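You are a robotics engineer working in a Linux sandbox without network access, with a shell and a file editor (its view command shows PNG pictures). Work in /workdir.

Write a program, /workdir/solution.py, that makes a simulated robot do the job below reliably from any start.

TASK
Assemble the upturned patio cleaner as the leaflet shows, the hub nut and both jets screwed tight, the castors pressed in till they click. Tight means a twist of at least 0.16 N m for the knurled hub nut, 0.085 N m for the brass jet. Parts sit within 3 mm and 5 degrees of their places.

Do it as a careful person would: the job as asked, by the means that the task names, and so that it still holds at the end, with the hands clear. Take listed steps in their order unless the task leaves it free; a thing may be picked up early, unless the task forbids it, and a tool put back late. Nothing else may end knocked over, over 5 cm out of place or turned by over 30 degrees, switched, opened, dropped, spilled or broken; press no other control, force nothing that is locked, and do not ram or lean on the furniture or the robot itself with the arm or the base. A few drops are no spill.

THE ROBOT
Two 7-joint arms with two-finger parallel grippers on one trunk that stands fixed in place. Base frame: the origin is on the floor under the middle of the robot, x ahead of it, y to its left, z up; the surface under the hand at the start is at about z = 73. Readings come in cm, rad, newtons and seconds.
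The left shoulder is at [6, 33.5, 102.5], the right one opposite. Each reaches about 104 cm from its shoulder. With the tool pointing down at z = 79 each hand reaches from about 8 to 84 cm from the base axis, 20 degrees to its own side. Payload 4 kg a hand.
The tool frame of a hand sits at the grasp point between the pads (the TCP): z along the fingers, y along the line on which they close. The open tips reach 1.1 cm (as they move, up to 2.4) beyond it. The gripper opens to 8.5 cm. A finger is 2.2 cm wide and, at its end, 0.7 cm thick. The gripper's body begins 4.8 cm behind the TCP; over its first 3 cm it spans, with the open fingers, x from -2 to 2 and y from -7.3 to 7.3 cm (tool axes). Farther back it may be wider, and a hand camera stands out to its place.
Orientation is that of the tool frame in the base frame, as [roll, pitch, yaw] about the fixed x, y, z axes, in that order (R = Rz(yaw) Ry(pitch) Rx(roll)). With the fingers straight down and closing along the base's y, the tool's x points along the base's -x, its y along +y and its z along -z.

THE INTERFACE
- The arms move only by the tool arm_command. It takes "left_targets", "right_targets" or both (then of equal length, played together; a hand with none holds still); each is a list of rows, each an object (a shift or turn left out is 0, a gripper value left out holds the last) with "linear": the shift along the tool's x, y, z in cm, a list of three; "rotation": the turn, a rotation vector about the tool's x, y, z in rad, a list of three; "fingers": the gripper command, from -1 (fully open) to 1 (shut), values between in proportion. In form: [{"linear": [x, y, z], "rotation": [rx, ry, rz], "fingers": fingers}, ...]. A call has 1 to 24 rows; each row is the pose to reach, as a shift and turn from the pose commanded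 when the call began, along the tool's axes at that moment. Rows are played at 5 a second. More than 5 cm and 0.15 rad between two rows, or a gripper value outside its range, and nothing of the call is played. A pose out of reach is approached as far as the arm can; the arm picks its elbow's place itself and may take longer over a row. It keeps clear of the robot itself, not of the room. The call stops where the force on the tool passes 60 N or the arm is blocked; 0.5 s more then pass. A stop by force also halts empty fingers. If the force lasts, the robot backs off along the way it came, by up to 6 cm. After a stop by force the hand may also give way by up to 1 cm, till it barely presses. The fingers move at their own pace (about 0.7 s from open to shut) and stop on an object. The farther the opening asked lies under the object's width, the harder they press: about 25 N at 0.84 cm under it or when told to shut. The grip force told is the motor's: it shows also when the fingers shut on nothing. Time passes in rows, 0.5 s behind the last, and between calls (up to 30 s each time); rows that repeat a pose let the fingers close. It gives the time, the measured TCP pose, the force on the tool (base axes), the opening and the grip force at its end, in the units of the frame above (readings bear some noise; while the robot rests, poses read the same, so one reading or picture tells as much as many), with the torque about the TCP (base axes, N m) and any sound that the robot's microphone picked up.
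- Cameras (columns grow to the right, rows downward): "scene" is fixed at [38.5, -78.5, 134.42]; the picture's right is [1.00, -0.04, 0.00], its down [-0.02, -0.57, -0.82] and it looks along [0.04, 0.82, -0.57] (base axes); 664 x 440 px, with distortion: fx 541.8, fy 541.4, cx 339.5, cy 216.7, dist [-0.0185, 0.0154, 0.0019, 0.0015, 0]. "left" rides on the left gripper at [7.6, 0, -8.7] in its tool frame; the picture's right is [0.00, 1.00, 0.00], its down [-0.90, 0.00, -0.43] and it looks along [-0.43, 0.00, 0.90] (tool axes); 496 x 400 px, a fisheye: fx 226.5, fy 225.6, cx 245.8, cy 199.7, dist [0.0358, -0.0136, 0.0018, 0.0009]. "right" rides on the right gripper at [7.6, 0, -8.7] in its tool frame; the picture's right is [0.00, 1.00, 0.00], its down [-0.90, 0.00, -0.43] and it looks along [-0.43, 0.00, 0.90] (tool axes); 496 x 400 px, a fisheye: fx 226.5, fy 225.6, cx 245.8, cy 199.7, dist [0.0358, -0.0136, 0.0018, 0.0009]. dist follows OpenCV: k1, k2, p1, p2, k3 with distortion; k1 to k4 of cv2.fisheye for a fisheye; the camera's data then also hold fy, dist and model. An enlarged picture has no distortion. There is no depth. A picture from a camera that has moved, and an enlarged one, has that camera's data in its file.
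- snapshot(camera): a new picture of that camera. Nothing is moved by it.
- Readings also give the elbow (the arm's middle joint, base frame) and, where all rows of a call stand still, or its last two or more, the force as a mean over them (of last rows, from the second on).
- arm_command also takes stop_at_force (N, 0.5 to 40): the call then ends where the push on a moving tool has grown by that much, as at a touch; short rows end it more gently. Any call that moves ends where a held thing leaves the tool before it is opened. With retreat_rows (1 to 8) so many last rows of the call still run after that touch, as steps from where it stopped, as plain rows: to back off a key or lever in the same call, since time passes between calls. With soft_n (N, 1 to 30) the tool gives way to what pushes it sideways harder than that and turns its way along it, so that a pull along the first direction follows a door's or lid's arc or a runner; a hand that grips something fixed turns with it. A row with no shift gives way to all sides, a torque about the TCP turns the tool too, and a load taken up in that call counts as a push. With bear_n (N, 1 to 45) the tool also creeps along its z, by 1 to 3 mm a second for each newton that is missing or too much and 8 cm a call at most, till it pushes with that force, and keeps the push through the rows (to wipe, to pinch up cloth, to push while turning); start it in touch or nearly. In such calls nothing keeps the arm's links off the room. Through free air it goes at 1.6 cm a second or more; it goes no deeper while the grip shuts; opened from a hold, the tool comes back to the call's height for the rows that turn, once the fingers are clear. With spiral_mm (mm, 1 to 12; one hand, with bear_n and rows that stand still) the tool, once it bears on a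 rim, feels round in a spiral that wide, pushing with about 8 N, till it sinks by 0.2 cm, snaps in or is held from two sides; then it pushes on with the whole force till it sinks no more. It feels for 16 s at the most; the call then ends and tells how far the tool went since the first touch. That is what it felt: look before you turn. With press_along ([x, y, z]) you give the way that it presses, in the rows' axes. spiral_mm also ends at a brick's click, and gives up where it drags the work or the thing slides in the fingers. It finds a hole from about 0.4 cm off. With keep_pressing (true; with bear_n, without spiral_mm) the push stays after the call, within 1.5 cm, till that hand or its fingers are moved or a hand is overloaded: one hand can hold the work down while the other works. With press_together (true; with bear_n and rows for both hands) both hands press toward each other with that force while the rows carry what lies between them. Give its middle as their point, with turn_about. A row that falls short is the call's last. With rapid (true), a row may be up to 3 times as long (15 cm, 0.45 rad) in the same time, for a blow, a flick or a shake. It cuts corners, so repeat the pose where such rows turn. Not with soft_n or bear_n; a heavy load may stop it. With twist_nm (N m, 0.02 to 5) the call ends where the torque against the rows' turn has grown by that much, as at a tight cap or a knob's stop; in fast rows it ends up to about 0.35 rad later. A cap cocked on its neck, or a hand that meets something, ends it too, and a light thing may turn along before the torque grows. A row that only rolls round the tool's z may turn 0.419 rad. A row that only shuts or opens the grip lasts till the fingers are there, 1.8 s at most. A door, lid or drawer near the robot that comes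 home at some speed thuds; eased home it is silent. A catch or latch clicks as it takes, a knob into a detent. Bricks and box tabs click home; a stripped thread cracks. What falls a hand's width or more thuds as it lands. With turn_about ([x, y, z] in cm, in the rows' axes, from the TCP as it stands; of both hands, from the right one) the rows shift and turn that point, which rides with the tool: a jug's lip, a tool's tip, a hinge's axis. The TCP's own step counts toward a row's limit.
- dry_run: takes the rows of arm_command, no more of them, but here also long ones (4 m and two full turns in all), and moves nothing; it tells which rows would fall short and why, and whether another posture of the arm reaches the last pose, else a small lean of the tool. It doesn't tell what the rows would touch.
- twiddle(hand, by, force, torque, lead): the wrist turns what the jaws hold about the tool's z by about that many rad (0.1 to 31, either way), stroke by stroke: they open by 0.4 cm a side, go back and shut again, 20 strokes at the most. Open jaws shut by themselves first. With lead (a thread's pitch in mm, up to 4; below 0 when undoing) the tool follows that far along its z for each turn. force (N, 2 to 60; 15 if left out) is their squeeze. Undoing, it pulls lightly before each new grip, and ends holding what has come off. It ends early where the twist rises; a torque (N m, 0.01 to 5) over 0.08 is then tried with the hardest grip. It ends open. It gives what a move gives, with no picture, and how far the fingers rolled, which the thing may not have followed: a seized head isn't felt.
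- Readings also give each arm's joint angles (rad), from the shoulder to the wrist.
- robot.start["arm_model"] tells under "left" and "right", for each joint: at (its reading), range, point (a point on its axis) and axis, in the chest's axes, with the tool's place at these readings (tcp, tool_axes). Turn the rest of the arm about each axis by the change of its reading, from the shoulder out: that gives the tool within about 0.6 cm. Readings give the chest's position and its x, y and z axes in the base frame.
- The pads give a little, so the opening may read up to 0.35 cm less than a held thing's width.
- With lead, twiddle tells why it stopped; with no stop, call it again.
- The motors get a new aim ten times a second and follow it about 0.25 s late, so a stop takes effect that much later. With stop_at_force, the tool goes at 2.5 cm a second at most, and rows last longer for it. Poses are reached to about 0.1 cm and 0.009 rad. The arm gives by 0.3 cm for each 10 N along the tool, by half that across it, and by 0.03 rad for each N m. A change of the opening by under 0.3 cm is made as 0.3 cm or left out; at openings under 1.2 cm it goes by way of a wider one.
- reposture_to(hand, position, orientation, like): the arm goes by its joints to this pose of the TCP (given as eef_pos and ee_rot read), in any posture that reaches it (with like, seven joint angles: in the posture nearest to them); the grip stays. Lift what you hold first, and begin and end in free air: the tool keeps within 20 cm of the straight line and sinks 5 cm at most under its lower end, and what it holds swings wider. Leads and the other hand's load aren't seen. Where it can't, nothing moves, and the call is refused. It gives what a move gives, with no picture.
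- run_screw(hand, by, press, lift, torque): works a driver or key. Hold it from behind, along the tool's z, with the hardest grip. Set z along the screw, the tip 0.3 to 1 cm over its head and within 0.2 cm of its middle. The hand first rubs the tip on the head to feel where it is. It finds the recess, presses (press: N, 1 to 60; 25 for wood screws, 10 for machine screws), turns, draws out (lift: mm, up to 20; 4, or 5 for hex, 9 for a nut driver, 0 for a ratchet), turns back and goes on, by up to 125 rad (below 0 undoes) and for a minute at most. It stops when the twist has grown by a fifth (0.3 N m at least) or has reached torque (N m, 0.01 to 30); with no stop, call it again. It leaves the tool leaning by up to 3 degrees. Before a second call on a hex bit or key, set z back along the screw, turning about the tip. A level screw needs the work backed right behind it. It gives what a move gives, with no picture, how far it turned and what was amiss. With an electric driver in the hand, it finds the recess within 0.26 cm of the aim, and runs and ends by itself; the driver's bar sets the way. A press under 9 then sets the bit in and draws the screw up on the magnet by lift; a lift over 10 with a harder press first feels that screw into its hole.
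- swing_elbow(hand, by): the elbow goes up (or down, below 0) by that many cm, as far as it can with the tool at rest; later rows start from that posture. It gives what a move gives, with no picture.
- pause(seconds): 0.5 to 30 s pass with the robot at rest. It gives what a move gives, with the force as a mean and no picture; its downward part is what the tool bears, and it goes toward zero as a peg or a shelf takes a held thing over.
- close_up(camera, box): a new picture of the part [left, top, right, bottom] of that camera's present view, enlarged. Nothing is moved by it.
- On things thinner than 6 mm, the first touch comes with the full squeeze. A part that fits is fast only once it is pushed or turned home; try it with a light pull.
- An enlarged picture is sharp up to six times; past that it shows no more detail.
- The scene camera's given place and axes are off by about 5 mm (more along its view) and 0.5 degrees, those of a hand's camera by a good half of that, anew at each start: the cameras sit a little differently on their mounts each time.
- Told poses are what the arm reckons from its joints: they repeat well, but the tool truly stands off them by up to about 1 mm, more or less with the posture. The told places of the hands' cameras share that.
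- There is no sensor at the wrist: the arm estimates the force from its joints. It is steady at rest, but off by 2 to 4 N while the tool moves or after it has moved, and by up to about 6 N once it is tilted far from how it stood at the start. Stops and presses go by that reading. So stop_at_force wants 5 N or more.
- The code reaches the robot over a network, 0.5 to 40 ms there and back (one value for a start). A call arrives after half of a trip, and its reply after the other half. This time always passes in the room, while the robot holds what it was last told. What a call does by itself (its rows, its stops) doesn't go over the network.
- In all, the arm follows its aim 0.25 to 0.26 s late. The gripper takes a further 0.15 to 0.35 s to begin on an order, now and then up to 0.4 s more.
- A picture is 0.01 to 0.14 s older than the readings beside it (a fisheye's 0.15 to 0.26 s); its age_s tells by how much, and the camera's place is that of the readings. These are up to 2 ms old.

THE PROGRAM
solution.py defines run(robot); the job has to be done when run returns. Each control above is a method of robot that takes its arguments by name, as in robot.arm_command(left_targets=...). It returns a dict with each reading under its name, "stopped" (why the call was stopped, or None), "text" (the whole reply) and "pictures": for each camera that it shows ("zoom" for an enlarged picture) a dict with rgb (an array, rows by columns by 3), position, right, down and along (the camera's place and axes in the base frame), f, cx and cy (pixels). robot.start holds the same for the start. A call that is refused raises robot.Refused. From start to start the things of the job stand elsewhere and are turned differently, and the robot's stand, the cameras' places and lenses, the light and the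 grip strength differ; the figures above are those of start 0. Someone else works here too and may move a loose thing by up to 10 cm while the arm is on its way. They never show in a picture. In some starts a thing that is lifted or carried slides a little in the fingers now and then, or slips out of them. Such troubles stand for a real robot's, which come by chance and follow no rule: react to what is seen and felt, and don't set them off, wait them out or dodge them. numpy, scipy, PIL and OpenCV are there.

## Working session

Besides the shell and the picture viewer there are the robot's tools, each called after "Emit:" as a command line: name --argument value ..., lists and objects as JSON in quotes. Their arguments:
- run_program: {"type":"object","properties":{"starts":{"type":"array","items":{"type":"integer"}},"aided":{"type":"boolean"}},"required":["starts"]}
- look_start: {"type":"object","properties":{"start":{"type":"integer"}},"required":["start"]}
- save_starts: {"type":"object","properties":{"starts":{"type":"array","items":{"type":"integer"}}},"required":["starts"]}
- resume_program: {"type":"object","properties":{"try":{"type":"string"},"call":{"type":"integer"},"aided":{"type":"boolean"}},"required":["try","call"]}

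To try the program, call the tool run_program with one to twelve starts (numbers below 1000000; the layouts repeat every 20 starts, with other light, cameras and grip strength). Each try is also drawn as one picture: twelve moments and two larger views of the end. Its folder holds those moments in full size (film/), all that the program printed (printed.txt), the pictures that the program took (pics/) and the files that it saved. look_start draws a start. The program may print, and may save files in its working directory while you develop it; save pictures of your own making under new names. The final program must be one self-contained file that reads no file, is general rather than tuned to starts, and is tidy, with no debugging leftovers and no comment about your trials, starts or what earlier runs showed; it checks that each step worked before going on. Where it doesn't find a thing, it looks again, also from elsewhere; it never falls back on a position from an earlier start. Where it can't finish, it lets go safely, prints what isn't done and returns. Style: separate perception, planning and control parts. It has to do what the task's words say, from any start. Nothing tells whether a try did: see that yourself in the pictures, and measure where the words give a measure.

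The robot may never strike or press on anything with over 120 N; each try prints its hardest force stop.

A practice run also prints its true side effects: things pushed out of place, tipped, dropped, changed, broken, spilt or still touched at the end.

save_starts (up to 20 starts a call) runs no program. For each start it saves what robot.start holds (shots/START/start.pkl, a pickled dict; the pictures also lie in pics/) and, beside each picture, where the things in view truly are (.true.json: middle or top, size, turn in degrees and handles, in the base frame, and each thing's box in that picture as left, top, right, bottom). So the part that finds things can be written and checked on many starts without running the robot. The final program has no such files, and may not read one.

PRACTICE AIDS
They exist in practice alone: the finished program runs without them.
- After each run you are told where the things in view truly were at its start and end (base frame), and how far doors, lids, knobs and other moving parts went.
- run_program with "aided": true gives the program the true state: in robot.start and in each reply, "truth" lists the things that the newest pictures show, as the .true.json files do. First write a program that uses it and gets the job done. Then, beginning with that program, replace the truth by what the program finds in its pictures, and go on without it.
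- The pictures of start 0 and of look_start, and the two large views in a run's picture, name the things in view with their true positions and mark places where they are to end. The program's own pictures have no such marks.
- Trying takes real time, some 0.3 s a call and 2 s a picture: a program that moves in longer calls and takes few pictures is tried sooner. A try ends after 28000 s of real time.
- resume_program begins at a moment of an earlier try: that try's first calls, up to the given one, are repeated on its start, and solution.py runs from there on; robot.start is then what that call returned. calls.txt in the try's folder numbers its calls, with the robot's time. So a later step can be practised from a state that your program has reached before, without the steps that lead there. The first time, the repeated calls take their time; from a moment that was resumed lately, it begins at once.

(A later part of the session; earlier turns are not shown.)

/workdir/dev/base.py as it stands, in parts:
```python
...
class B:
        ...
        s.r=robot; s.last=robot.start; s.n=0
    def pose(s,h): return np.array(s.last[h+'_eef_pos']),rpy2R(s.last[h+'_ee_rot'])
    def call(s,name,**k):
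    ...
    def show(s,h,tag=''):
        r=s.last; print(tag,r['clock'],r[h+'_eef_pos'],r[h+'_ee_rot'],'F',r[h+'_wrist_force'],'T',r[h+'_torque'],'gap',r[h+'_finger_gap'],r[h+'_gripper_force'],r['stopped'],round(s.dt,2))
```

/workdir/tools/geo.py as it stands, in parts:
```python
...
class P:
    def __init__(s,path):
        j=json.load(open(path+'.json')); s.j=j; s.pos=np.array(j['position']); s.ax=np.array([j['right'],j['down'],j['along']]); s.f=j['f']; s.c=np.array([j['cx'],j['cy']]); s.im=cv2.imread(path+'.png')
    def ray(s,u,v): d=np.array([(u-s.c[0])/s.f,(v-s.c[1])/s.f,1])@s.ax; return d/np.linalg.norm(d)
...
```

```bash
mkdir -p /workdir/src; cd /workdir/src; cat > a_geometry.py <<'E'
import itertools
import math

import cv2
import numpy as np
from scipy.spatial.transform import Rotation

# ======================================================================================
# Geometry
# ======================================================================================

UP = np.array([0.0, 0.0, 1.0])


def unit(vector):
    return vector / np.maximum(np.linalg.norm(vector, axis=-1, keepdims=True), 1e-9)


def rotation(vector):
    return cv2.Rodrigues(np.asarray(vector, float))[0]


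def rotation_vector(matrix):
    return Rotation.from_matrix(matrix[:3, :3]).as_rotvec()


def frame(position=(0, 0, 0), axes=None):
    pose = np.eye(4)
    pose[:3, 3] = position
    if axes is not None:
        pose[:3, :3] = axes[:3, :3]
    return pose


def shift(x=0.0, y=0.0, z=0.0):
    return frame((x, y, z))


def turn(x=0.0, y=0.0, z=0.0):
    return frame(axes=rotation((x, y, z)))


def inverse(pose):
    return frame(-pose[:3, :3].T @ pose[:3, 3], pose[:3, :3].T)


def apply(pose, points):
    return np.asarray(points, float) @ pose[:3, :3].T + pose[:3, 3]


def nudged(pose, step):
    """The pose shifted by step[:3] and turned about its origin by step[3:], in outer axes."""
    return frame(pose[:3, 3] + step[:3], rotation(step[3:]) @ pose[:3, :3])


def difference(pose, origin):
    """The step that nudges origin to pose."""
    return np.r_[pose[:3, 3] - origin[:3, 3], rotation_vector(pose[:3, :3] @ origin[:3, :3].T)]


def distance(pose, other):
    return float(np.linalg.norm(pose[:3, 3] - other[:3, 3]))


def heading(vector):
    return math.atan2(vector[1], vector[0])


def level(angle):
    return np.array([math.cos(angle), math.sin(angle), 0.0])


def lean(pose):
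    """The angle between a pose's z axis and the vertical."""
    return math.acos(np.clip(pose[2, 2], -1, 1))


def wrap(angle, period=2 * math.pi):
    return (angle + period / 2) % period - period / 2


def swing(start, end):
    """The shortest turn that takes one direction to another."""
    axis = np.cross(start, end)
    size = np.linalg.norm(axis)
    if size < 1e-6:
        axis = np.cross(start, (0.6, 0.8, 0.0))
    return frame(axes=rotation(unit(axis) * math.atan2(size, np.dot(start, end))))


def ring(radius, count, phase=0.0):
    angles = phase + np.arange(count) * 2 * math.pi / count
    return radius * np.c_[np.cos(angles), np.sin(angles)]


def rectangle(half_x, half_y):
    return np.array([(half_x, half_y), (-half_x, half_y), (-half_x, -half_y), (half_x, -half_y)])


E
cat > b_solids.py <<'E'
class Section:
    """A filled plane figure that tells quickly whether points lie in it."""

    def __init__(self, outline, hole=None):
        self.low = outline.min(0) - 0.1
        self.cell = max(0.01, np.ptp(outline, axis=0).max() / 800)
        columns, rows = np.ceil((outline.max(0) + 0.1 - self.low) / self.cell).astype(int)
        mask = np.zeros((rows, columns), np.uint8)
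        for figure, value in ((outline, 1), (hole, 0)):
            if figure is not None:
                cv2.fillPoly(mask, [np.round((figure - self.low) / self.cell).astype(np.int32)], value)
        self.mask = cv2.erode(mask, np.ones((5, 5), np.uint8)).astype(bool)

    def holds(self, first, second):
        rows, columns = self.mask.shape
        column = np.clip((first - self.low[0]) / self.cell + 0.5, 0, columns - 1).astype(int)
        row = np.clip((second - self.low[1]) / self.cell + 0.5, 0, rows - 1).astype(int)
        return self.mask[row, column]


def straight_edge(start, end, spacing):
    start, end = np.asarray(start, float), np.asarray(end, float)
    count = max(1, round(np.linalg.norm(end - start) / spacing))
    points = start + np.outer((np.arange(count) + 0.5) / count, end - start)
    return points, np.tile(unit(end - start), (count, 1))


class Lathe:
    """A solid turned about z. Its profile lists (radius, z); marks are circles drawn on it."""

    def __init__(self, profile, place=None, marks=()):
        self.profile = np.array(profile, float)
        self.place = np.eye(4) if place is None else place
        self.circles = [corner for corner in list(profile) + list(marks) if corner[0] > 0]
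        self.section = Section(np.where(self.profile == 0, (-0.1, 0), self.profile))
        radius = self.profile[:, 0].max()
        self.bounds = np.array([(-radius, -radius, self.profile[:, 1].min()),
                                (radius, radius, self.profile[:, 1].max())])

    def holds(self, points):
        return self.section.holds(np.hypot(points[..., 0], points[..., 1]), points[..., 2])

    def edges(self, eye, spacing):
        for radius, z in self.circles:
            around = ring(1, max(8, round(2 * math.pi * radius / spacing)))
            yield (np.c_[radius * around, np.full(len(around), z)],
                   np.c_[-around[:, 1], around[:, 0], np.zeros(len(around))])
        for (r0, z0), (r1, z1) in zip(self.profile[:-1], self.profile[1:]):
            if z1 - z0 < 0.15 or min(r0, r1) <= 0:
                continue
            cosine = (r0 + (r1 - r0) * (eye[2] - z0) / (z1 - z0)) / max(math.hypot(*eye[:2]), 1e-6)
            if abs(cosine) < 0.95:
                for side in (-1, 1):
                    outward = level(heading(eye) + side * math.acos(cosine))
                    yield straight_edge(r0 * outward + z0 * UP, r1 * outward + z1 * UP, spacing)


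class Prism:
    """A plane outline, perhaps with a hole, drawn out along z from bottom to top."""

    def __init__(self, outline, bottom, top, place=None, hole=None):
        self.figures = [np.array(figure, float) for figure in (outline, hole) if figure is not None]
        self.place = np.eye(4) if place is None else place
        self.section = Section(*self.figures)
        self.bounds = np.array([(*self.figures[0].min(0), bottom), (*self.figures[0].max(0), top)])

    def holds(self, points):
        bottom, top = self.bounds[:, 2]
        between = (points[..., 2] > bottom + 0.02) & (points[..., 2] < top - 0.02)
        return between & self.section.holds(points[..., 0], points[..., 1])

    def edges(self, eye, spacing):
        bottom, top = self.bounds[:, 2]
        for figure in self.figures:
            for corner, following in zip(figure, np.roll(figure, -1, 0)):
                yield straight_edge((*corner, bottom), (*corner, top), spacing)
                for z in (bottom, top):
                    yield straight_edge((*corner, z), (*following, z), spacing)


class Shape:
    """A rigid thing made of solids."""

    def __init__(self, *solids):
        self.solids = solids

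    def edges(self, eye, spacing):
        """Points on all creases and on the outlines seen from eye, with their directions."""
        points, tangents = [], []
        for solid in self.solids:
            for along, tangent in solid.edges(apply(inverse(solid.place), eye), spacing):
                points.append(apply(solid.place, along))
                tangents.append(tangent @ solid.place[:3, :3].T)
        return np.vstack(points), np.vstack(tangents)

    def hides(self, points, eye):
        """Which of the points this shape hides from eye."""
        hidden = np.zeros(len(points), bool)
        for solid in self.solids:
            back = inverse(solid.place)
            start = apply(back, points)
            way = apply(back, eye) - start
            length = np.linalg.norm(way, axis=1)
            way = way / length[:, None]
            crossings = (solid.bounds[:, None] - start) / np.where(abs(way) < 1e-9, 1e-9, way)
            enter = np.maximum(crossings.min(0).max(1), 0.03)
            leave = np.minimum(crossings.max(0).min(1), length)
            rays = np.flatnonzero((enter < leave) & ~hidden)
            if len(rays):
                depth = (leave - enter)[rays]
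                steps = np.linspace(0, 1, int(np.clip(depth.max() / 0.12, 8, 60)))
                reach = enter[rays, None] + depth[:, None] * steps
                hidden[rays] = solid.holds(start[rays, None] + reach[..., None] * way[rays, None]).any(1)
        return hidden


E
cat > d_vision.py <<'E'
class View:
    """An enlarged picture from a hand's camera, with the fields that shapes are matched to."""

    def __init__(self, picture, mount=None, screens=()):
        self.rgb = np.asarray(picture["rgb"], np.float32)
        self.told = frame(picture["position"],
                          Rotation.from_matrix(np.c_[picture["right"], picture["down"], picture["along"]]).as_matrix())
        self.pose = self.told if mount is None else self.told @ mount
        self.focal = picture["f"]
        self.centre = np.array([picture["cx"], picture["cy"]])
        self.screens = list(screens)
        self.fields = {}

    @property
    def eye(self):
        return self.pose[:3, 3]

    def project(self, points):
        local = apply(inverse(self.pose), points)
        return self.focal * local[..., :2] / np.maximum(local[..., 2:], 0.5) + self.centre

    def at_height(self, pixels, z):
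        """Where the rays of these pixels meet a level plane."""
        flat = (np.asarray(pixels, float) - self.centre) / self.focal
        rays = np.concatenate([flat, np.ones_like(flat[..., :1])], -1) @ self.pose[:3, :3].T
        return self.eye + rays * (z - self.eye[2]) / np.minimum(rays[..., 2:], -1e-3)

    def scale(self, point):
        """Pixels for each centimetre at a point."""
        return self.focal / max(np.dot(point - self.eye, self.pose[:3, 2]), 1.0)

    def shows(self, pixels, border=3):
        rows, columns = self.rgb.shape[:2]
        return ((pixels >= border) & (pixels < (columns - border, rows - border))).all(-1)

    def field(self, blur):
        """Thin edges of like weight, as vectors at twice the angle of their normals."""
        if not self.fields:
            self.fields[0] = edge_field(self.rgb)
        blur = 0.8 * 1.3 ** max(0, round(math.log(blur / 0.8, 1.3)))
        if blur not in self.fields:
            self.fields[blur] = cv2.GaussianBlur(self.fields[0], (0, 0), blur) * (2.5 * blur)
        return self.fields[blur]


def sample(image, pixels):
    """The image's values between its pixels; zero outside it."""
    grid = np.asarray(pixels, np.float32).reshape(-1, 2)
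    padded = np.concatenate([grid, np.zeros((-len(grid) % 1024, 2), np.float32)]).reshape(-1, 1024, 2)
    values = cv2.remap(image, padded, None, cv2.INTER_LINEAR)
    return values.reshape(-1, *image.shape[2:])[:len(grid)].reshape(*pixels.shape[:-1], *image.shape[2:])


def edge_field(rgb):
    image = np.log(cv2.GaussianBlur(rgb, (0, 0), 0.9) + 25)
    across, downward = cv2.Scharr(image, -1, 1, 0) / 32, cv2.Scharr(image, -1, 0, 1) / 32
    doubled = np.dstack([(across ** 2 - downward ** 2).mean(2), (2 * across * downward).mean(2)])
    energy = np.hypot(doubled[..., 0], doubled[..., 1])
    angle = 0.5 * np.arctan2(doubled[..., 1], doubled[..., 0])
    step = np.dstack([np.cos(angle), np.sin(angle)])
    grid = np.dstack(np.indices(energy.shape, np.float32)[::-1])
    ahead, behind = (cv2.remap(energy, grid + sign * step, None, cv2.INTER_LINEAR) for sign in (1, -1))
    crest = (energy >= ahead) & (energy > behind)
    floor = max(8 * np.median(energy), 0.012 ** 2)
    return (doubled * (crest / (energy + floor))[..., None]).astype(np.float32)


def visible_edges(shape, pose, view, spacing, screens=()):
    """The shape's edge points and directions, in its own frame, that the view can show."""
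    eye = apply(inverse(pose), view.eye)
    points, tangents = shape.edges(eye, spacing)
    kept = view.shows(view.project(apply(pose, points)))
    points, tangents = points[kept], tangents[kept]
    for other, place in [(shape, pose), *screens, *view.screens]:
        if len(points):
            back = inverse(place)
            kept = ~other.hides(apply(back @ pose, points), apply(back, view.eye))
            points, tangents = points[kept], tangents[kept]
    return points, tangents


def image_edges(view, pose, points, tangents):
    """Pixels, normals and doubled normals of edge points, and how much of their length shows."""
    pixels = view.project(apply(pose, points))
    along = (view.project(apply(pose, points + 0.01 * tangents)) - pixels) * 100
    weight = np.minimum(np.linalg.norm(along, axis=1) / view.scale(pose[:3, 3]), 1.0)
    normal = unit(along)[:, ::-1] * (1, -1)
    return pixels, normal, np.c_[normal[:, 0] ** 2 - normal[:, 1] ** 2, 2 * normal.prod(1)], weight


def edge_offsets(view, pose, points, tangents, reach):
    """For each edge point: how far the picture's edges draw it, in pixels, and how strongly."""
    pixels, normal, doubled, weight = image_edges(view, pose, points, tangents)
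    reach = max(reach * view.scale(pose[:3, 3]), 1.0)
    offsets = np.linspace(-2.5, 2.5, 17) * reach
    found = sample(view.field(reach / 4), pixels[:, None] + offsets[:, None] * normal[:, None])
    pull = np.maximum((found * doubled[:, None]).sum(2), 0) ** 2 * np.exp(-0.5 * (offsets / reach) ** 2)
    total = pull.sum(1)
    return normal, pull @ offsets / (total + 1e-6), weight * total / (total + 0.5)


def edge_equations(view, pose, points, tangents, reach):
    """Weighted rows that tie a small step of the pose to the offsets seen, in cm."""
    normal, offsets, weight = edge_offsets(view, pose, points, tangents, reach)
    world = apply(pose, points)
    local = apply(inverse(view.pose), world)
    slope = np.c_[normal, -(normal * local[:, :2]).sum(1) / local[:, 2]] @ view.pose[:3, :3].T
    root = np.sqrt(weight)
    return (np.c_[slope, np.cross(world - pose[:3, 3], slope)] * root[:, None],
            offsets * local[:, 2] / view.focal * root)


def match(shape, pose, views, screens=(), spacing=0.12):
    """The share of the shape's visible edges that the pictures show in their places."""
    found = total = 0.0
    for view in views:
        points, tangents = visible_edges(shape, pose, view, spacing, screens)
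        if len(points):
            pixels, _, doubled, weight = image_edges(view, pose, points, tangents)
            blur = max(1.0, 0.025 * view.scale(pose[:3, 3]))
            found += np.clip((sample(view.field(blur), pixels) * doubled).sum(1), -0.2, 0.8) @ weight / 0.8
            total += weight.sum()
    return found / (total + 5)


def refine(shape, pose, views, stiffness, reaches, screens=(), spacing=0.12, anchor=None):
    """Draw the pose to the pictures' edges. Stiffness (6 x 6) holds it to the anchor."""
    anchor = pose if anchor is None else anchor
    for reach in reaches:
        seen = [(view, *visible_edges(shape, pose, view, spacing, screens)) for view in views]
        seen = [entry for entry in seen if len(entry[1])]
        for _ in range(6 if seen else 0):
            rows, offsets = (np.concatenate(part) for part in
                             zip(*(edge_equations(view, pose, *edges, reach) for view, *edges in seen)))
            trust = 1 / (4 * reach) ** 2
            normal = trust * rows.T @ rows
            step = np.linalg.solve(normal + stiffness,
                                   trust * rows.T @ offsets - stiffness @ difference(pose, anchor))
            pose = nudged(pose, 1.3 * step)
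    return pose


def held_to(position, angles, axes=None):
    """The stiffness for these doubts of position and angle along the given axes."""
    stiffness = np.diag(1 / np.r_[position, angles] ** 2)
    if axes is None:
        return stiffness
    both = np.kron(np.eye(2), axes[:3, :3])
    return both @ stiffness @ both.T


E
cat > ../tools/dv.py <<'E'
import pickle,glob,sys,time
def load(*names):
    g={}
    for n in names: exec(compile(open(glob.glob(f'/workdir/src/{n}_*.py')[0]).read(),n,'exec'),g)
    return g
import numpy as np,cv2
def overlay(G,view,items,up=1,col=(0,255,255),sp=0.08):
    im=np.ascontiguousarray(np.clip(view.rgb,0,255).astype(np.uint8)[:,:,::-1])
    if up!=1: im=cv2.resize(im,None,fx=up,fy=up,interpolation=cv2.INTER_CUBIC)
    for it in items:
        sh,pose=it[:2]
        p,t=G['visible_edges'](sh,pose,view,sp,it[2] if len(it)>2 else ())
        for u in (view.project(G['apply'](pose,p))+.5)*up-.5: cv2.circle(im,(int(round(u[0])),int(round(u[1]))),0 if up<2 else 1,col,-1)
    return im
def sheet(ims,cols,out='/tmp/m.png',s=1.,labels=None):
    h=max(i.shape[0] for i in ims);w=max(i.shape[1] for i in ims);o=[]
    for k,i in enumerate(ims):
        z=np.zeros((h,w,3),np.uint8);z[:i.shape[0],:i.shape[1]]=i
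        if s!=1: z=cv2.resize(z,None,fx=s,fy=s,interpolation=cv2.INTER_AREA)
        if labels: cv2.putText(z,str(labels[k]),(3,14),0,.45,(0,255,255))
        o.append(z)
    while len(o)%cols:o.append(o[0]*0)
    cv2.imwrite(out,np.vstack([np.hstack(o[i:i+cols]) for i in range(0,len(o),cols)]))
E
cd /workdir; cat > dev/measure.py <<'E'
import sys; sys.path.insert(0,'/workdir/tools')
from dv import *
G=load('a','b','d'); globals().update({k:v for k,v in G.items() if not k.startswith('__')})
L=pickle.load(open('/workdir/runs/005_start0/log.pkl','rb'))
def fitall(build,par,free,pose,groups,mounts,reaches,pose_sig=(9,9,9,9,9,9),fit_mount=True,sp=.12,jit=.03,screens=()):
    """groups: list of (hand,[views]) each with own small shift."""
    hands=list(mounts); J=np.zeros((len(groups),3)); par=dict(par); p0=pose; par0=dict(par)
    nf=len(free); n=6+nf+6*len(hands)+3*len(groups)
    for reach in reaches:
      for it in range(4):
        sh=build(par); shs=[build({**par,k:par[k]+1e-4}) for k in free]
        A=np.zeros((n,n)); b=np.zeros(n)
        for gi,(h,vs) in enumerate(groups):
            for v in vs:
                v.pose=shift(*J[gi])@v.told@mounts[h]
                eye=apply(inverse(pose),v.eye); P,T=sh.edges(eye,sp)
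                k=v.shows(v.project(apply(pose,P)))
                for o,pl in [(sh,pose),*v.screens,*screens]:
                    k[k]&=~o.hides(apply(inverse(pl)@pose,P[k]),apply(inverse(pl),v.eye))
                if k.sum()<3: continue
                rows,off=edge_equations(v,pose,P[k],T[k],reach)
                R=np.zeros((len(off),n)); R[:,:6]=rows
                for j,s2 in enumerate(shs):
                    P2=s2.edges(eye,sp)[0]
                    if len(P2)==len(P): R[:,6+j]=(((P2-P)[k]/1e-4@pose[:3,:3].T)*rows[:,:3]).sum(1)
                o=6+nf+6*hands.index(h); Rt=v.told[:3,:3]
                R[:,o:o+3]=-rows[:,:3]@Rt; R[:,o+3:o+6]=-(rows[:,3:]+np.cross(pose[:3,3]-v.eye,rows[:,:3]))@Rt
                o=6+nf+6*len(hands)+3*gi; R[:,o:o+3]=-rows[:,:3]
                w=1/(4*reach)**2; A+=w*R.T@R; b+=w*R.T@off
        sig=np.r_[pose_sig,[.15]*nf,([.3]*3+[.006]*3 if fit_mount else [1e-5]*6)*len(hands),[jit]*3*len(groups)]
        cur=np.r_[difference(pose,p0),[par[k]-par0[k] for k in free],np.concatenate([difference(mounts[h],np.eye(4))*fit_mount for h in hands]),J.ravel()]
        d=np.linalg.solve(A+np.diag(1/sig**2),b-cur/sig**2)*1.2
        pose=nudged(pose,d[:6])
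        for j,k in enumerate(free): par[k]+=d[6+j]
        for j,h in enumerate(hands): mounts[h]=nudged(mounts[h],d[6+nf+6*j:12+nf+6*j])
        J+=d[6+nf+6*len(hands):].reshape(-1,3)
    return pose,par,J
def fingers(l):
    h=l['hand']; T=frame(l['last'][h+'_eef_pos'],Rotation.from_euler('xyz',l['last'][h+'_ee_rot']).as_matrix())
    return [(FING,T)]
FING=Shape(*[Prism(rectangle(1.25,1.2)+(0,s*5.35),-6,1.2) for s in (-1,1)])
def groups(tags,hand=None):
    out={}
    for i,l in enumerate(L):
        if l['tag'] in tags and (hand is None or l['hand']==hand):
            out.setdefault((l['hand'],l['last']['clock']),[]).append(View(l['pic'],None,fingers(l)))
    return [(k[0],v) for k,v in out.items()]
E
cat > /tmp/f.py <<'E'
exec(open('/workdir/dev/measure.py').read())
def build(p):
    g=type('g',(),p)
    cup=Lathe([(0,.3),(g.cr,g.fz),(g.cr,g.ct-.1),(g.cr-.1,g.ct),(g.ci+g.cc,g.ct),(g.ci,g.ct-g.cc),(g.ci,g.cf),(0,g.cf)])
    sp=Lathe([(0,g.cf),(g.sr,g.cf),(g.sr,g.sz-.1),(g.sr-.1,g.sz),(0,g.sz)])
    key=Prism(rectangle(g.kx,g.ky),g.sz,g.kz)
    th=Lathe([(0,g.kz),(g.tr,g.kz),(g.tr,g.tz-.1),(g.tr-.1,g.tz),(0,g.tz)])
    S=[cup,sp,key,th]
    for k in range(4):
        T=turn(z=math.pi/4+k*math.pi/2)
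        S.append(Lathe([(g.lr,g.lb),(g.lr,g.lt-.05),(g.lr-.05,g.lt),(g.lh+g.lc,g.lt),(g.lh,g.lt-g.lc),(g.lh,g.lb)],T@shift(g.R)))
        S.append(Prism(rectangle(1.6,g.aw)+(g.R-2.4,0),.5,g.at,T))
    return Shape(*S)
par=dict(cr=2.2,fz=.3,ct=1.5,ci=1.63,cc=.12,cf=1.0,sr=.7,sz=3.4,kx=.6,ky=.4,kz=4.55,tr=.4,tz=5.6,R=14.6,lr=1.05,lb=.1,lt=2.1,lh=.43,lc=.12,aw=.6,at=1.7)
RIM=Shape(Lathe([(10.9,0),(10.9,4.5),(11.3,4.5),(11.3,5.8),(10.6,5.8),(10.6,0)]))
pose=shift(41.25,3.15,73)@turn(z=math.radians(98))
mounts={'left':np.eye(4),'right':np.eye(4)}
gr=groups(('hub','lug'))
t=time.time()
pose,par,J=fitall(build,par,[],pose,gr,mounts,[.25,.15,.1],(1,1,.001,1e-4,1e-4,.1),screens=[(RIM,pose)])
pose,par,J=fitall(build,par,['ct','cf','sz','kz','tz','R','lt','at','lr'],pose,gr,mounts,[.12,.08,.05],(1,1,.001,1e-4,1e-4,.1),screens=[(RIM,pose)])
pose,par,J=fitall(build,par,list(par),pose,gr,mounts,[.04,.025,.015],(1,1,.001,1e-4,1e-4,.1),screens=[(RIM,pose)])
print(time.time()-t,pose[:3,3],math.degrees(heading(pose[:3,0])),{k:round(float(v),3) for k,v in par.items()});print(J.round(3))
for h in mounts: print(h,difference(mounts[h],np.eye(4)).round(4))
pickle.dump((pose,mounts),open('/tmp/cal.pkl','wb'))
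sh=build(par); vs=[gr[0][1][0],gr[1][1][0],gr[3][1][0],gr[2][1][0],gr[0][1][2],gr[1][1][2],gr[1][1][3],gr[-1][1][0]]
sheet([overlay(G,v,[(sh,pose,[(RIM,pose)])]) for v in vs],4,labels=[round(match(sh,pose,[v],[(RIM,pose)]),2) for v in vs])
E
python3 /tmp/f.py
```

```text
79.98653244972229 [41.22785458  3.24600384 73.00002092] 98.16338650712649 {'cr': 2.252, 'fz': 0.12, 'ct': 1.545, 'ci': 1.66, 'cc': 0.103, 'cf': 0.942, 'sr': 0.75, 'sz': 3.093, 'kx': 0.596, 'ky': 0.391, 'kz': 4.247, 'tr': 0.395, 'tz': 5.45, 'R': 14.383, 'lr': 1.024, 'lb': 0.074, 'lt': 2.776, 'lh': 0.437, 'lc': 0.122, 'aw': 0.658, 'at': 2.178}
[[ 0.026  0.012  0.009]
 [-0.045 -0.004 -0.068]
 [ 0.036 -0.04  -0.034]
 [ 0.026 -0.047  0.04 ]
 [ 0.018  0.021 -0.007]
 [-0.002  0.046 -0.032]
 [-0.047  0.001  0.031]
 [-0.011 -0.043  0.015]
 [-0.001  0.012  0.035]
 [-0.006 -0.004 -0.01 ]
 [ 0.005  0.047 -0.011]]
left [-0.064  -0.0105 -0.0613  0.0008 -0.0028 -0.0063]
right [ 2.9250e-01 -3.9720e-01 -1.1917e+00  5.0000e-04  4.3000e-03  2.0000e-04]
```

View /tmp/m.png

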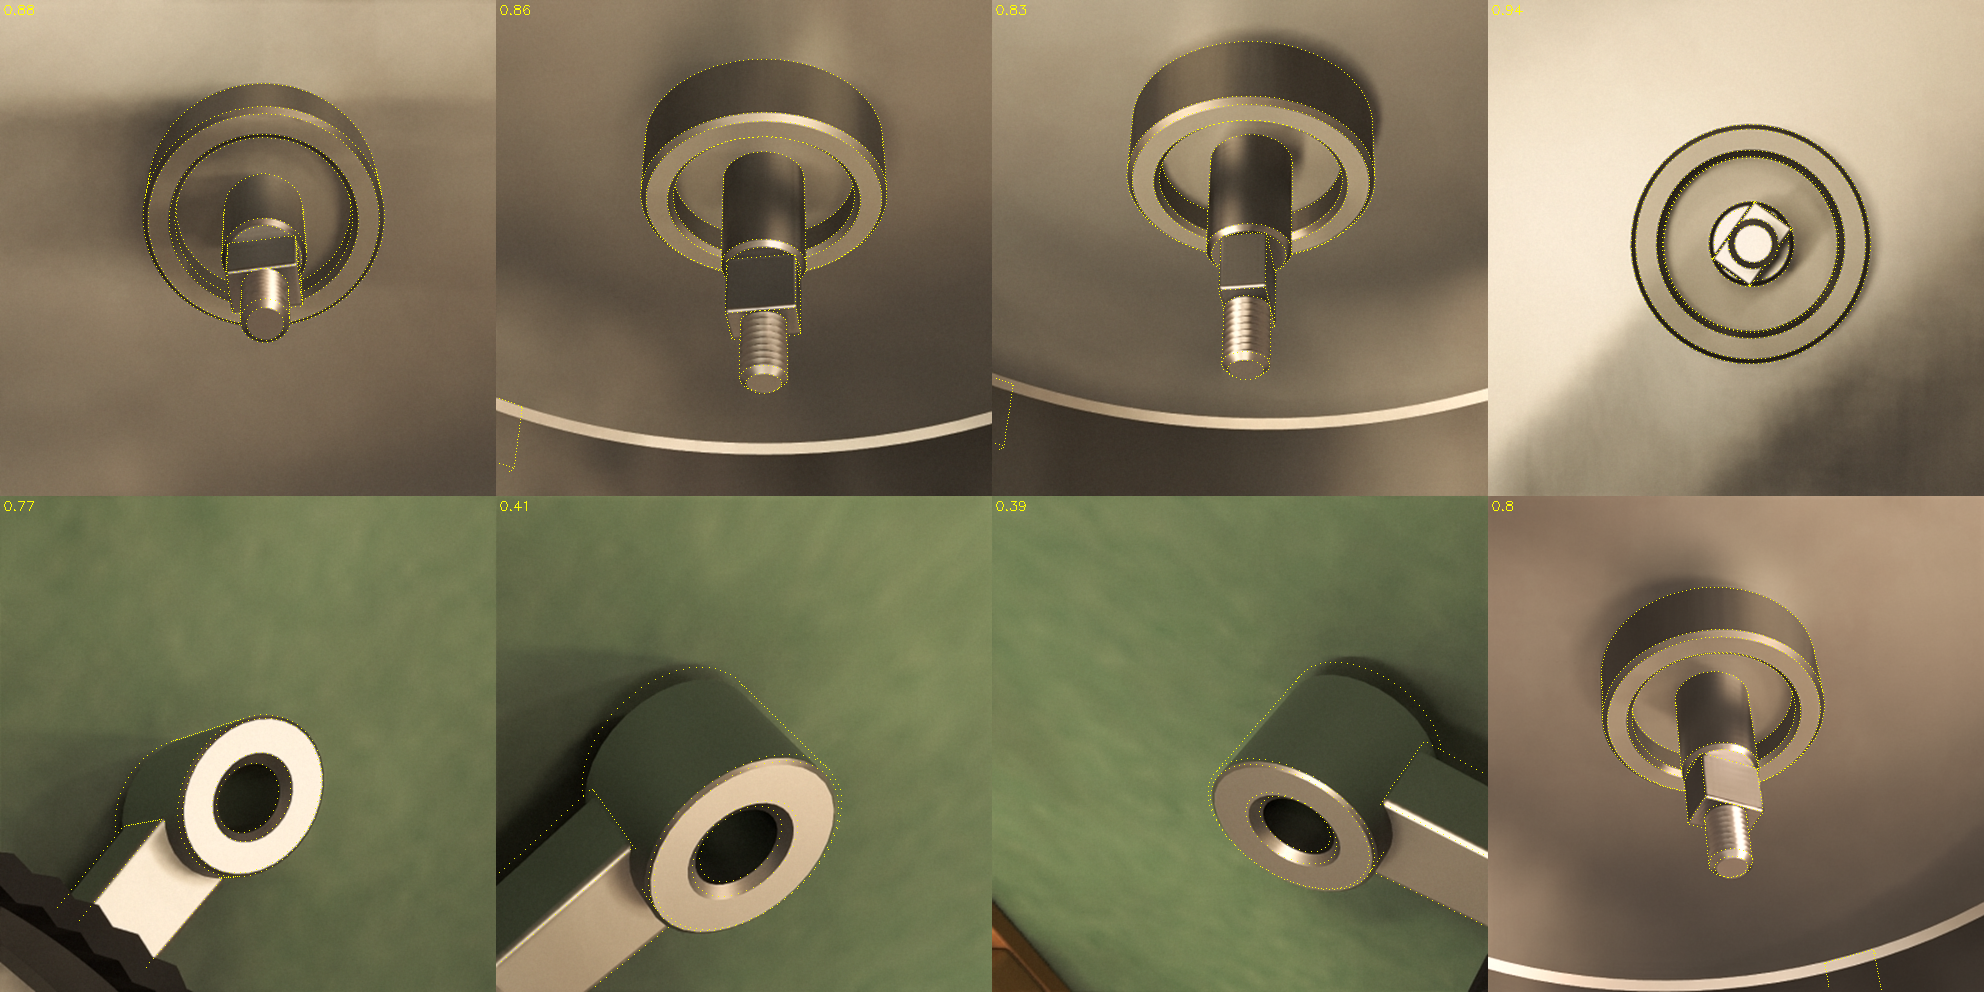

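```bash
cd /workdir; python3 - <<'E'
import re
s=open('src/b_solids.py').read()
s=s.replace("""        self.section = Section(np.where(self.profile == 0, (-0.1, 0), self.profile))
""","").replace("""    def holds(self, points):
        return self.section.holds(np.hypot""","""    @functools.cached_property
    def section(self):
        return Section(np.where(self.profile == 0, (-0.1, 0), self.profile))

    def holds(self, points):
        return self.section.holds(np.hypot""").replace("""        self.section = Section(*self.figures)
""","").replace("""    def holds(self, points):
        bottom, top""","""    @functools.cached_property
    def section(self):
        return Section(*self.figures)

    def holds(self, points):
        bottom, top""")
open('src/b_solids.py','w').write(s)
s=open('src/a_geometry.py').read().replace("import itertools","import functools\nimport itertools");open('src/a_geometry.py','w').write(s)
s=open('/tmp/f.py').read()
s=re.sub(r"par=dict\(.*\)\n","par=dict(cr=2.25,fz=.3,ct=1.7,ci=1.66,cc=.1,cf=1.1,sr=.75,sz=3.25,kx=.6,ky=.4,kz=4.4,tr=.4,tz=5.6,R=14.3,lr=1.0,lb=.5,lt=2.9,lh=.43,lc=.12,aw=.65,at=2.3)\n",s,1)
s=s.replace("Prism(rectangle(1.6,g.aw)+(g.R-2.4,0),.5","Prism(rectangle(1.3,g.aw)+(g.R-2.1,0),1.0")
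s=s.replace("gr=groups(('hub','lug'))","gr=groups(('hub','lug'),'left')").replace("{'left':np.eye(4),'right':np.eye(4)}","{'left':np.eye(4)}").replace("(1,1,.001,","(1,1,.2,").replace("[.25,.15,.1]","[.25,.2,.15,.1]").replace("[.04,.025,.015]","[.06,.04,.04,.025,.025,.015,.015]").replace("['ct','cf','sz','kz','tz','R','lt','at','lr']","['ct','cf','sz','kz','R','lt','at','lr','lb']").replace("list(par)","[k for k in par if k!='tz']")
s=s.replace("t=time.time()","t=time.time();mounts['left']=nudged(np.eye(4),np.array([-0.064,-0.0105,-0.0613,0.0008,-0.0028,-0.0063]))")
open('/tmp/f.py','w').write(s)
E
python3 /tmp/f.py
```

```text
65.63853001594543 [41.22450887  3.21351207 72.95113926] 98.11752211734941 {'cr': 2.235, 'fz': 0.319, 'ct': 1.738, 'ci': 1.646, 'cc': 0.102, 'cf': 1.139, 'sr': 0.744, 'sz': 3.276, 'kx': 0.594, 'ky': 0.385, 'kz': 4.424, 'tr': 0.392, 'tz': 5.6, 'R': 14.236, 'lr': 1.018, 'lb': 0.592, 'lt': 2.991, 'lh': 0.432, 'lc': 0.124, 'aw': 0.689, 'at': 2.338}
[[ 0.007 -0.005 -0.022]
 [-0.019 -0.016 -0.062]
 [-0.019  0.006 -0.039]
 [ 0.034 -0.033  0.101]
 [ 0.024  0.017  0.022]
 [ 0.009  0.022 -0.006]
 [-0.034  0.008  0.006]]
left [-0.0893  0.0704  0.0062  0.0003 -0.0024 -0.0057]<stdin>:21: DeprecationWarning: 'count' is passed as positional argument
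```

View /tmp/m.png

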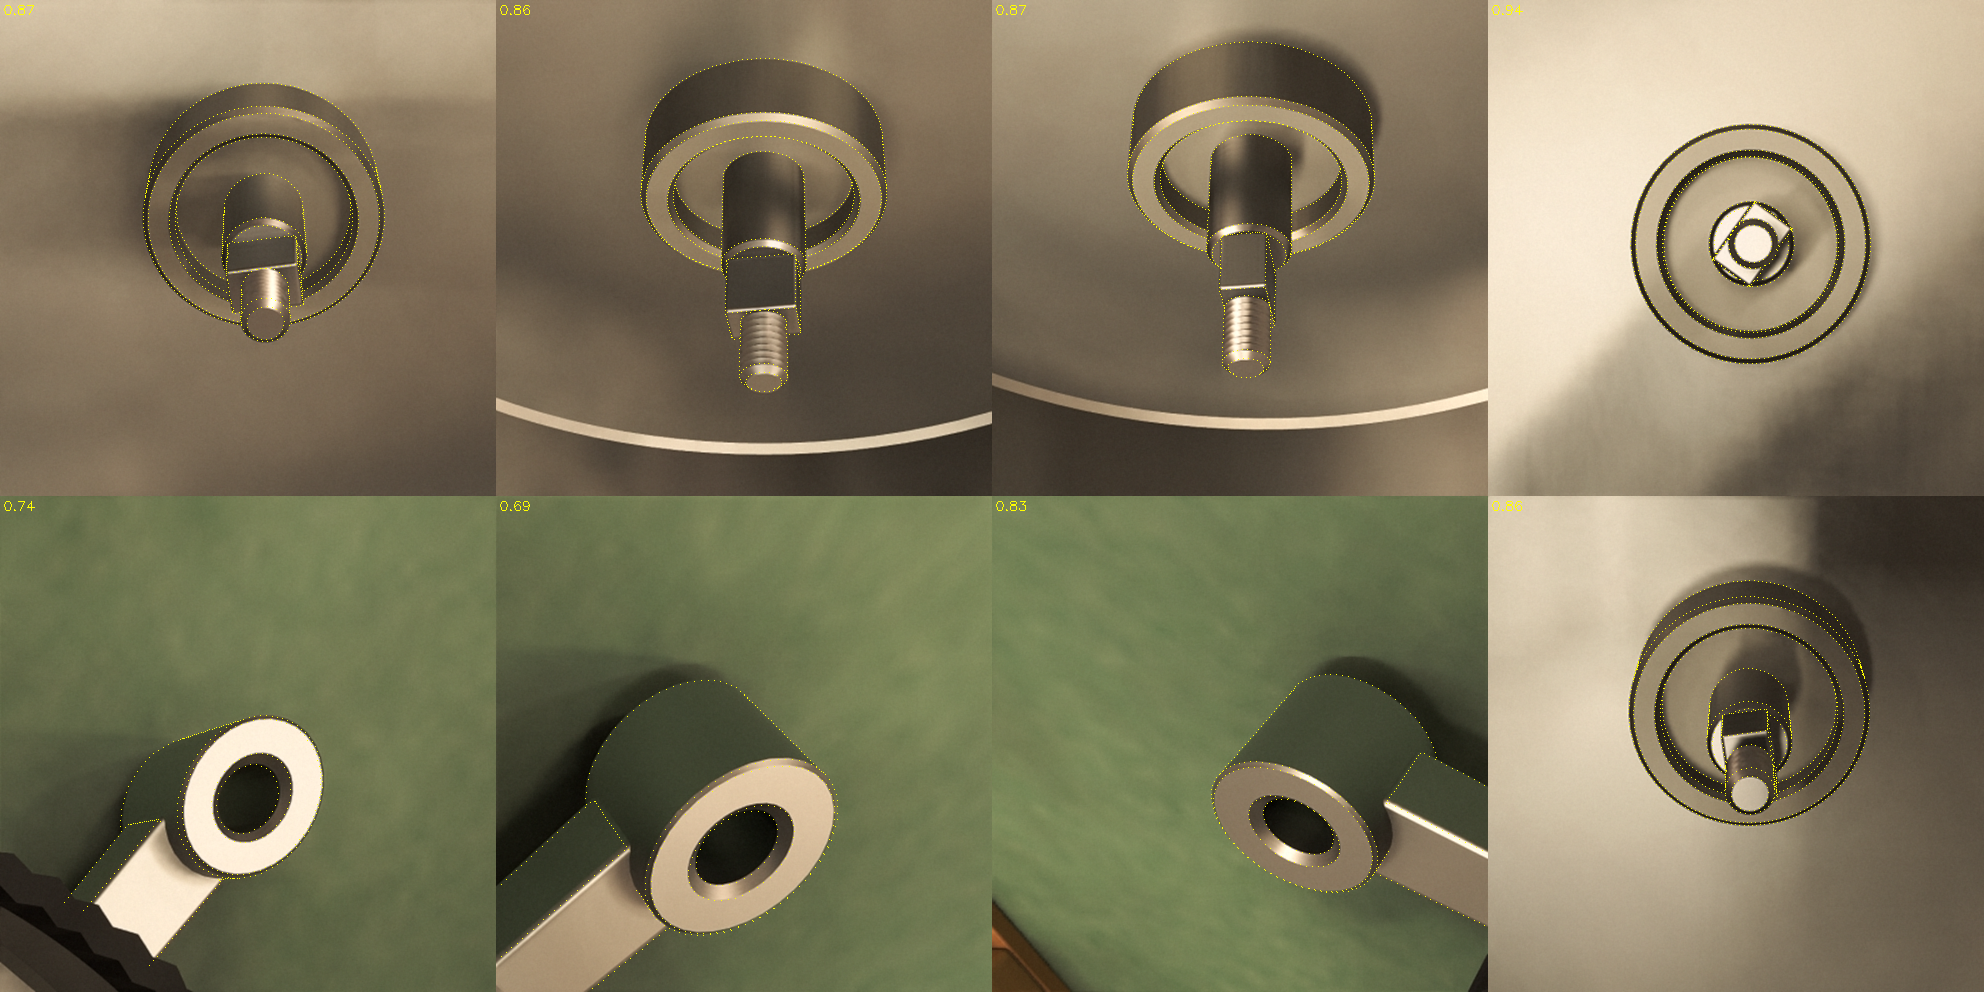

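```bash
cd /workdir; cat > /tmp/f2.py <<'E'
exec(open('/workdir/dev/measure.py').read())
pose,mounts=pickle.load(open('/tmp/cal.pkl','rb'))
s=open('/tmp/f.py').read(); exec(s[s.index('def build'):s.index('par=dict')]); deckb=build
dp={'cr': 2.235, 'fz': 0.319, 'ct': 1.738, 'ci': 1.646, 'cc': 0.102, 'cf': 1.139, 'sr': 0.744, 'sz': 3.276, 'kx': 0.594, 'ky': 0.385, 'kz': 4.424, 'tr': 0.392, 'tz': 5.6, 'R': 14.236, 'lr': 1.018, 'lb': 0.592, 'lt': 2.991, 'lh': 0.432, 'lc': 0.124, 'aw': 0.689, 'at': 2.338}
RIM=Shape(Lathe([(10.9,0),(10.9,4.5),(11.3,4.5),(11.3,5.8),(10.6,5.8),(10.6,0)]))
m={'right':np.eye(4)}
_,_,J=fitall(deckb,dp,[],pose,groups(('hub','lug'),'right'),m,[.3,.2,.15,.1,.06,.04,.025,.015],[1e-4]*6,screens=[(RIM,pose)])
print(difference(m['right'],np.eye(4)).round(4),J.round(3)); mounts.update(m); pickle.dump((pose,mounts),open('/tmp/cal2.pkl','wb'))
ims=[]
def go(name,build,par,p0,gr,sig,show=(0,1),pre=[.2,.12,.08],**k):
    h=gr[0][0]; mm={h:mounts[h]}
    p,par,J=fitall(build,par,[],p0,gr,mm,pre,sig,fit_mount=False,**k)
    p,par,J=fitall(build,par,list(par),p,gr,mm,[.08,.05,.03,.02,.015],sig,fit_mount=False,**k)
    print(name,p[:3,3].round(3),np.degrees(Rotation.from_matrix(p[:3,:3]).as_euler('xyz')).round(1),{k:round(float(v),3) for k,v in par.items()},abs(J).max().round(3))
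    vs=[v for g in gr for v in g[1]]
    for i in show: ims.append(overlay(G,vs[i],[(build(par),p)]))
S=(1,1,.02,1e-4,1e-4,.1)
def rim(p):
    g=type('g',(),p)
    return Shape(Lathe([(0,0),(g.wo,0),(g.wo,g.bz),(g.bo,g.bz),(g.bo,g.top),(g.bi,g.top),(g.bi,g.wz),(g.wi,g.wz),(g.wi,g.f2),(g.f1,.3),(0,.3)]))
go('rim',rim,dict(wo=10.9,bz=4.4,bo=11.2,top=5.8,bi=10.75,wz=4.6,wi=10.6,f2=.5,f1=10.4),pose,groups(('deck',),'left')[:4],[1e-4]*6,(0,1),[.2],sp=.4)
def brg(p):
    g=type('g',(),p)
    return Shape(Lathe([(g.ri,0),(g.ro,0),(g.ro,g.h-g.c),(g.ro-g.c,g.h),(g.ri+g.c2,g.h),(g.ri,g.h-g.c2)],marks=[(g.a,g.h),(g.b,g.h)]))
go('bearing',brg,dict(ri=.77,ro=1.6,h=1.3,c=.07,c2=.07,a=1.05,b=1.35),shift(60.4,9.1,73),groups(('bearing',)),S,(1,))
def col(p):
    g=type('g',(),p)
    return Shape(Lathe([(g.ri,0),(g.ro,0),(g.ro,g.h-g.c),(g.ro-g.c,g.h),(g.ri+g.c2,g.h),(g.ri,g.h-g.c2)]))
go('collar',col,dict(ri=.77,ro=1.4,h=.8,c=.05,c2=.08),shift(34.2,20.9,73),groups(('collar',)),S,(1,))
def nut(p):
    g=type('g',(),p)
    return Shape(Lathe([(0,0),(g.ro,0),(g.ro,g.h-g.c),(g.rt,g.h),(0,g.h)]))
go('nut',nut,dict(ro=1.38,h=1.5,c=.15,rt=1.22),shift(38.1,27.4,73),groups(('nut',)),S,(1,))
def bar(p):
    g=type('g',(),p)
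    S=[Prism(rectangle(g.bx,g.by),0,g.h,hole=rectangle(g.kx,g.ky))]
    for s in (0,math.pi):
        S.append(Lathe([(0,0),(g.r,0),(g.r,g.h2-.05),(g.r-.05,g.h2),(g.hr+g.c,g.h2),(g.hr,g.h2-g.c),(g.hr,g.hb),(0,g.hb)],turn(z=s)@shift(g.L)))
        S.append(Lathe([(0,1.3),(g.tr,1.3),(g.tr,g.L-.8),(0,g.L-.8)],turn(z=s)@shift(z=g.tz)@turn(y=math.pi/2)))
    return Shape(*S)
go('bar',bar,dict(bx=1.45,by=1.2,h=1.2,kx=.63,ky=.43,r=.97,h2=1.2,hr=.55,c=.1,hb=.3,L=7.8,tr=.5,tz=.6),shift(47,21.4,73)@turn(z=-.035),[(h,v[1:]) for h,v in groups(('bar',))],S,(3,4,0))
def jet(p):
    g=type('g',(),p)
    return Shape(Lathe([(0,0),(g.r-.1,0),(g.r,.1),(g.r,g.a),(0,g.a)]),Prism(ring(g.R,6),g.a,g.b),Lathe([(0,g.b),(g.n,g.b),(g.n,g.t),(0,g.t)]))
def lying(c,yaw,z0,side=1): return shift(*c)@turn(z=yaw)@turn(x=side*math.pi/2)@shift(z=-z0)
jg=groups(('jet',))
go('jet',jet,dict(r=.5,a=.7,R=.92,b=1.75,n=.45,t=2.0),lying((60.4,-10.55,73.8),math.radians(171),1.0),jg,(1,1,.02,.01,.01,.2),(0,3))
def castor(p):
    g=type('g',(),p)
    W=shift(g.wx,0,g.wz)@turn(x=math.pi/2)
    fork=[(g.f0,g.cz),(g.f1,g.cz),(g.f2x,g.f2z),(g.f3x,g.f3z),(g.f4x,g.f4z)]
    return Shape(Lathe([(0,0),(g.r-.1,0),(g.r,.1),(g.r,g.sz),(g.cr,g.sz),(g.cr,g.cz),(0,g.cz)],marks=[(g.r,g.m1),(g.r,g.m2)]),
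      Lathe([(0,-g.ww),(g.wr-g.wc,-g.ww),(g.wr,-g.ww+g.wd),(g.wr,g.ww-g.wd),(g.wr-g.wc,g.ww),(0,g.ww)],W,marks=[(g.hr,g.ww),(g.hr,-g.ww)]),
      Prism(fork,g.p0,g.p1,turn(x=math.pi/2)),Prism(fork,-g.p1,-g.p0,turn(x=math.pi/2)))
cp=dict(r=.4,sz=2.0,cr=1.1,cz=2.6,m1=.45,m2=.6,wx=-.8,wz=4.3,wr=1.5,ww=.65,wc=.13,wd=.15,hr=.92,p0=.75,p1=.9,f0=-.8,f1=.8,f2x=-.3,f2z=4.5,f3x=-.85,f3z=4.85,f4x=-1.35,f4z=4.3)
for tag,c,yw in ('castor',(30.7,-19.55,74.0),-117),('castor2',(42.2,-25.95,74.0),144):
  for flip in (0,1):
    p0=lying(c,math.radians(yw),2.9)@turn(z=flip*math.pi)@shift(.6); gr=groups((tag,))
    for h,v in gr: v[0].pose=v[0].told@mounts['right']
    print(tag,flip,match(castor(cp),p0,[g[1][0] for g in gr]))
    ims.append(overlay(G,gr[0][1][0],[(castor(cp),p0)]))
sheet(ims,5,s=.8)
E
python3 /tmp/f2.py
```

```text
[ 2.8290e-01 -3.5710e-01 -1.0924e+00  1.0000e-03  4.1000e-03  1.3000e-03] [[-0.032 -0.045  0.01 ]
 [-0.022  0.01   0.046]
 [-0.026 -0.007  0.002]
 [ 0.055  0.082  0.015]]
rim [41.225  3.214 72.951] [-0.  -0.  98.1] {'wo': 11.04, 'bz': 4.475, 'bo': 11.035, 'top': 5.844, 'bi': 11.033, 'wz': 4.48, 'wi': 11.034, 'f2': -0.06, 'f1': 10.93} 0.162
bearing [60.412  9.125 72.984] [0. 0. 0.] {'ri': 0.765, 'ro': 1.625, 'h': 1.243, 'c': 0.084, 'c2': 0.084, 'a': 1.044, 'b': 1.349} 0.032
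collar [34.246 20.881 73.001] [0. 0. 0.] {'ri': 0.765, 'ro': 1.421, 'h': 0.794, 'c': 0.057, 'c2': 0.08} 0.024
nut [38.141 27.339 72.993] [0. 0. 0.] {'ro': 1.414, 'h': 1.472, 'c': 0.206, 'rt': 1.231} 0.032
bar [46.968 21.405 73.007] [ 0.   0.  -1.8] {'bx': 1.455, 'by': 1.155, 'h': 1.188, 'kx': 0.63, 'ky': 0.437, 'r': 1.009, 'h2': 1.179, 'hr': 0.596, 'c': 0.098, 'hb': 0.368, 'L': 7.926, 'tr': 0.559, 'tz': 0.568} 0.041
jet [ 60.221 -11.57   73.788] [ 9.040e+01 -1.000e-01  1.714e+02] {'r': 0.489, 'a': 0.61, 'R': 0.942, 'b': 1.628, 'n': 0.458, 't': 1.991} 0.038
castor 0 0.10978985057531372
castor 1 0.21463814396657252
castor2 0 0.09302898021242446
castor2 1 0.27829096908201684
```

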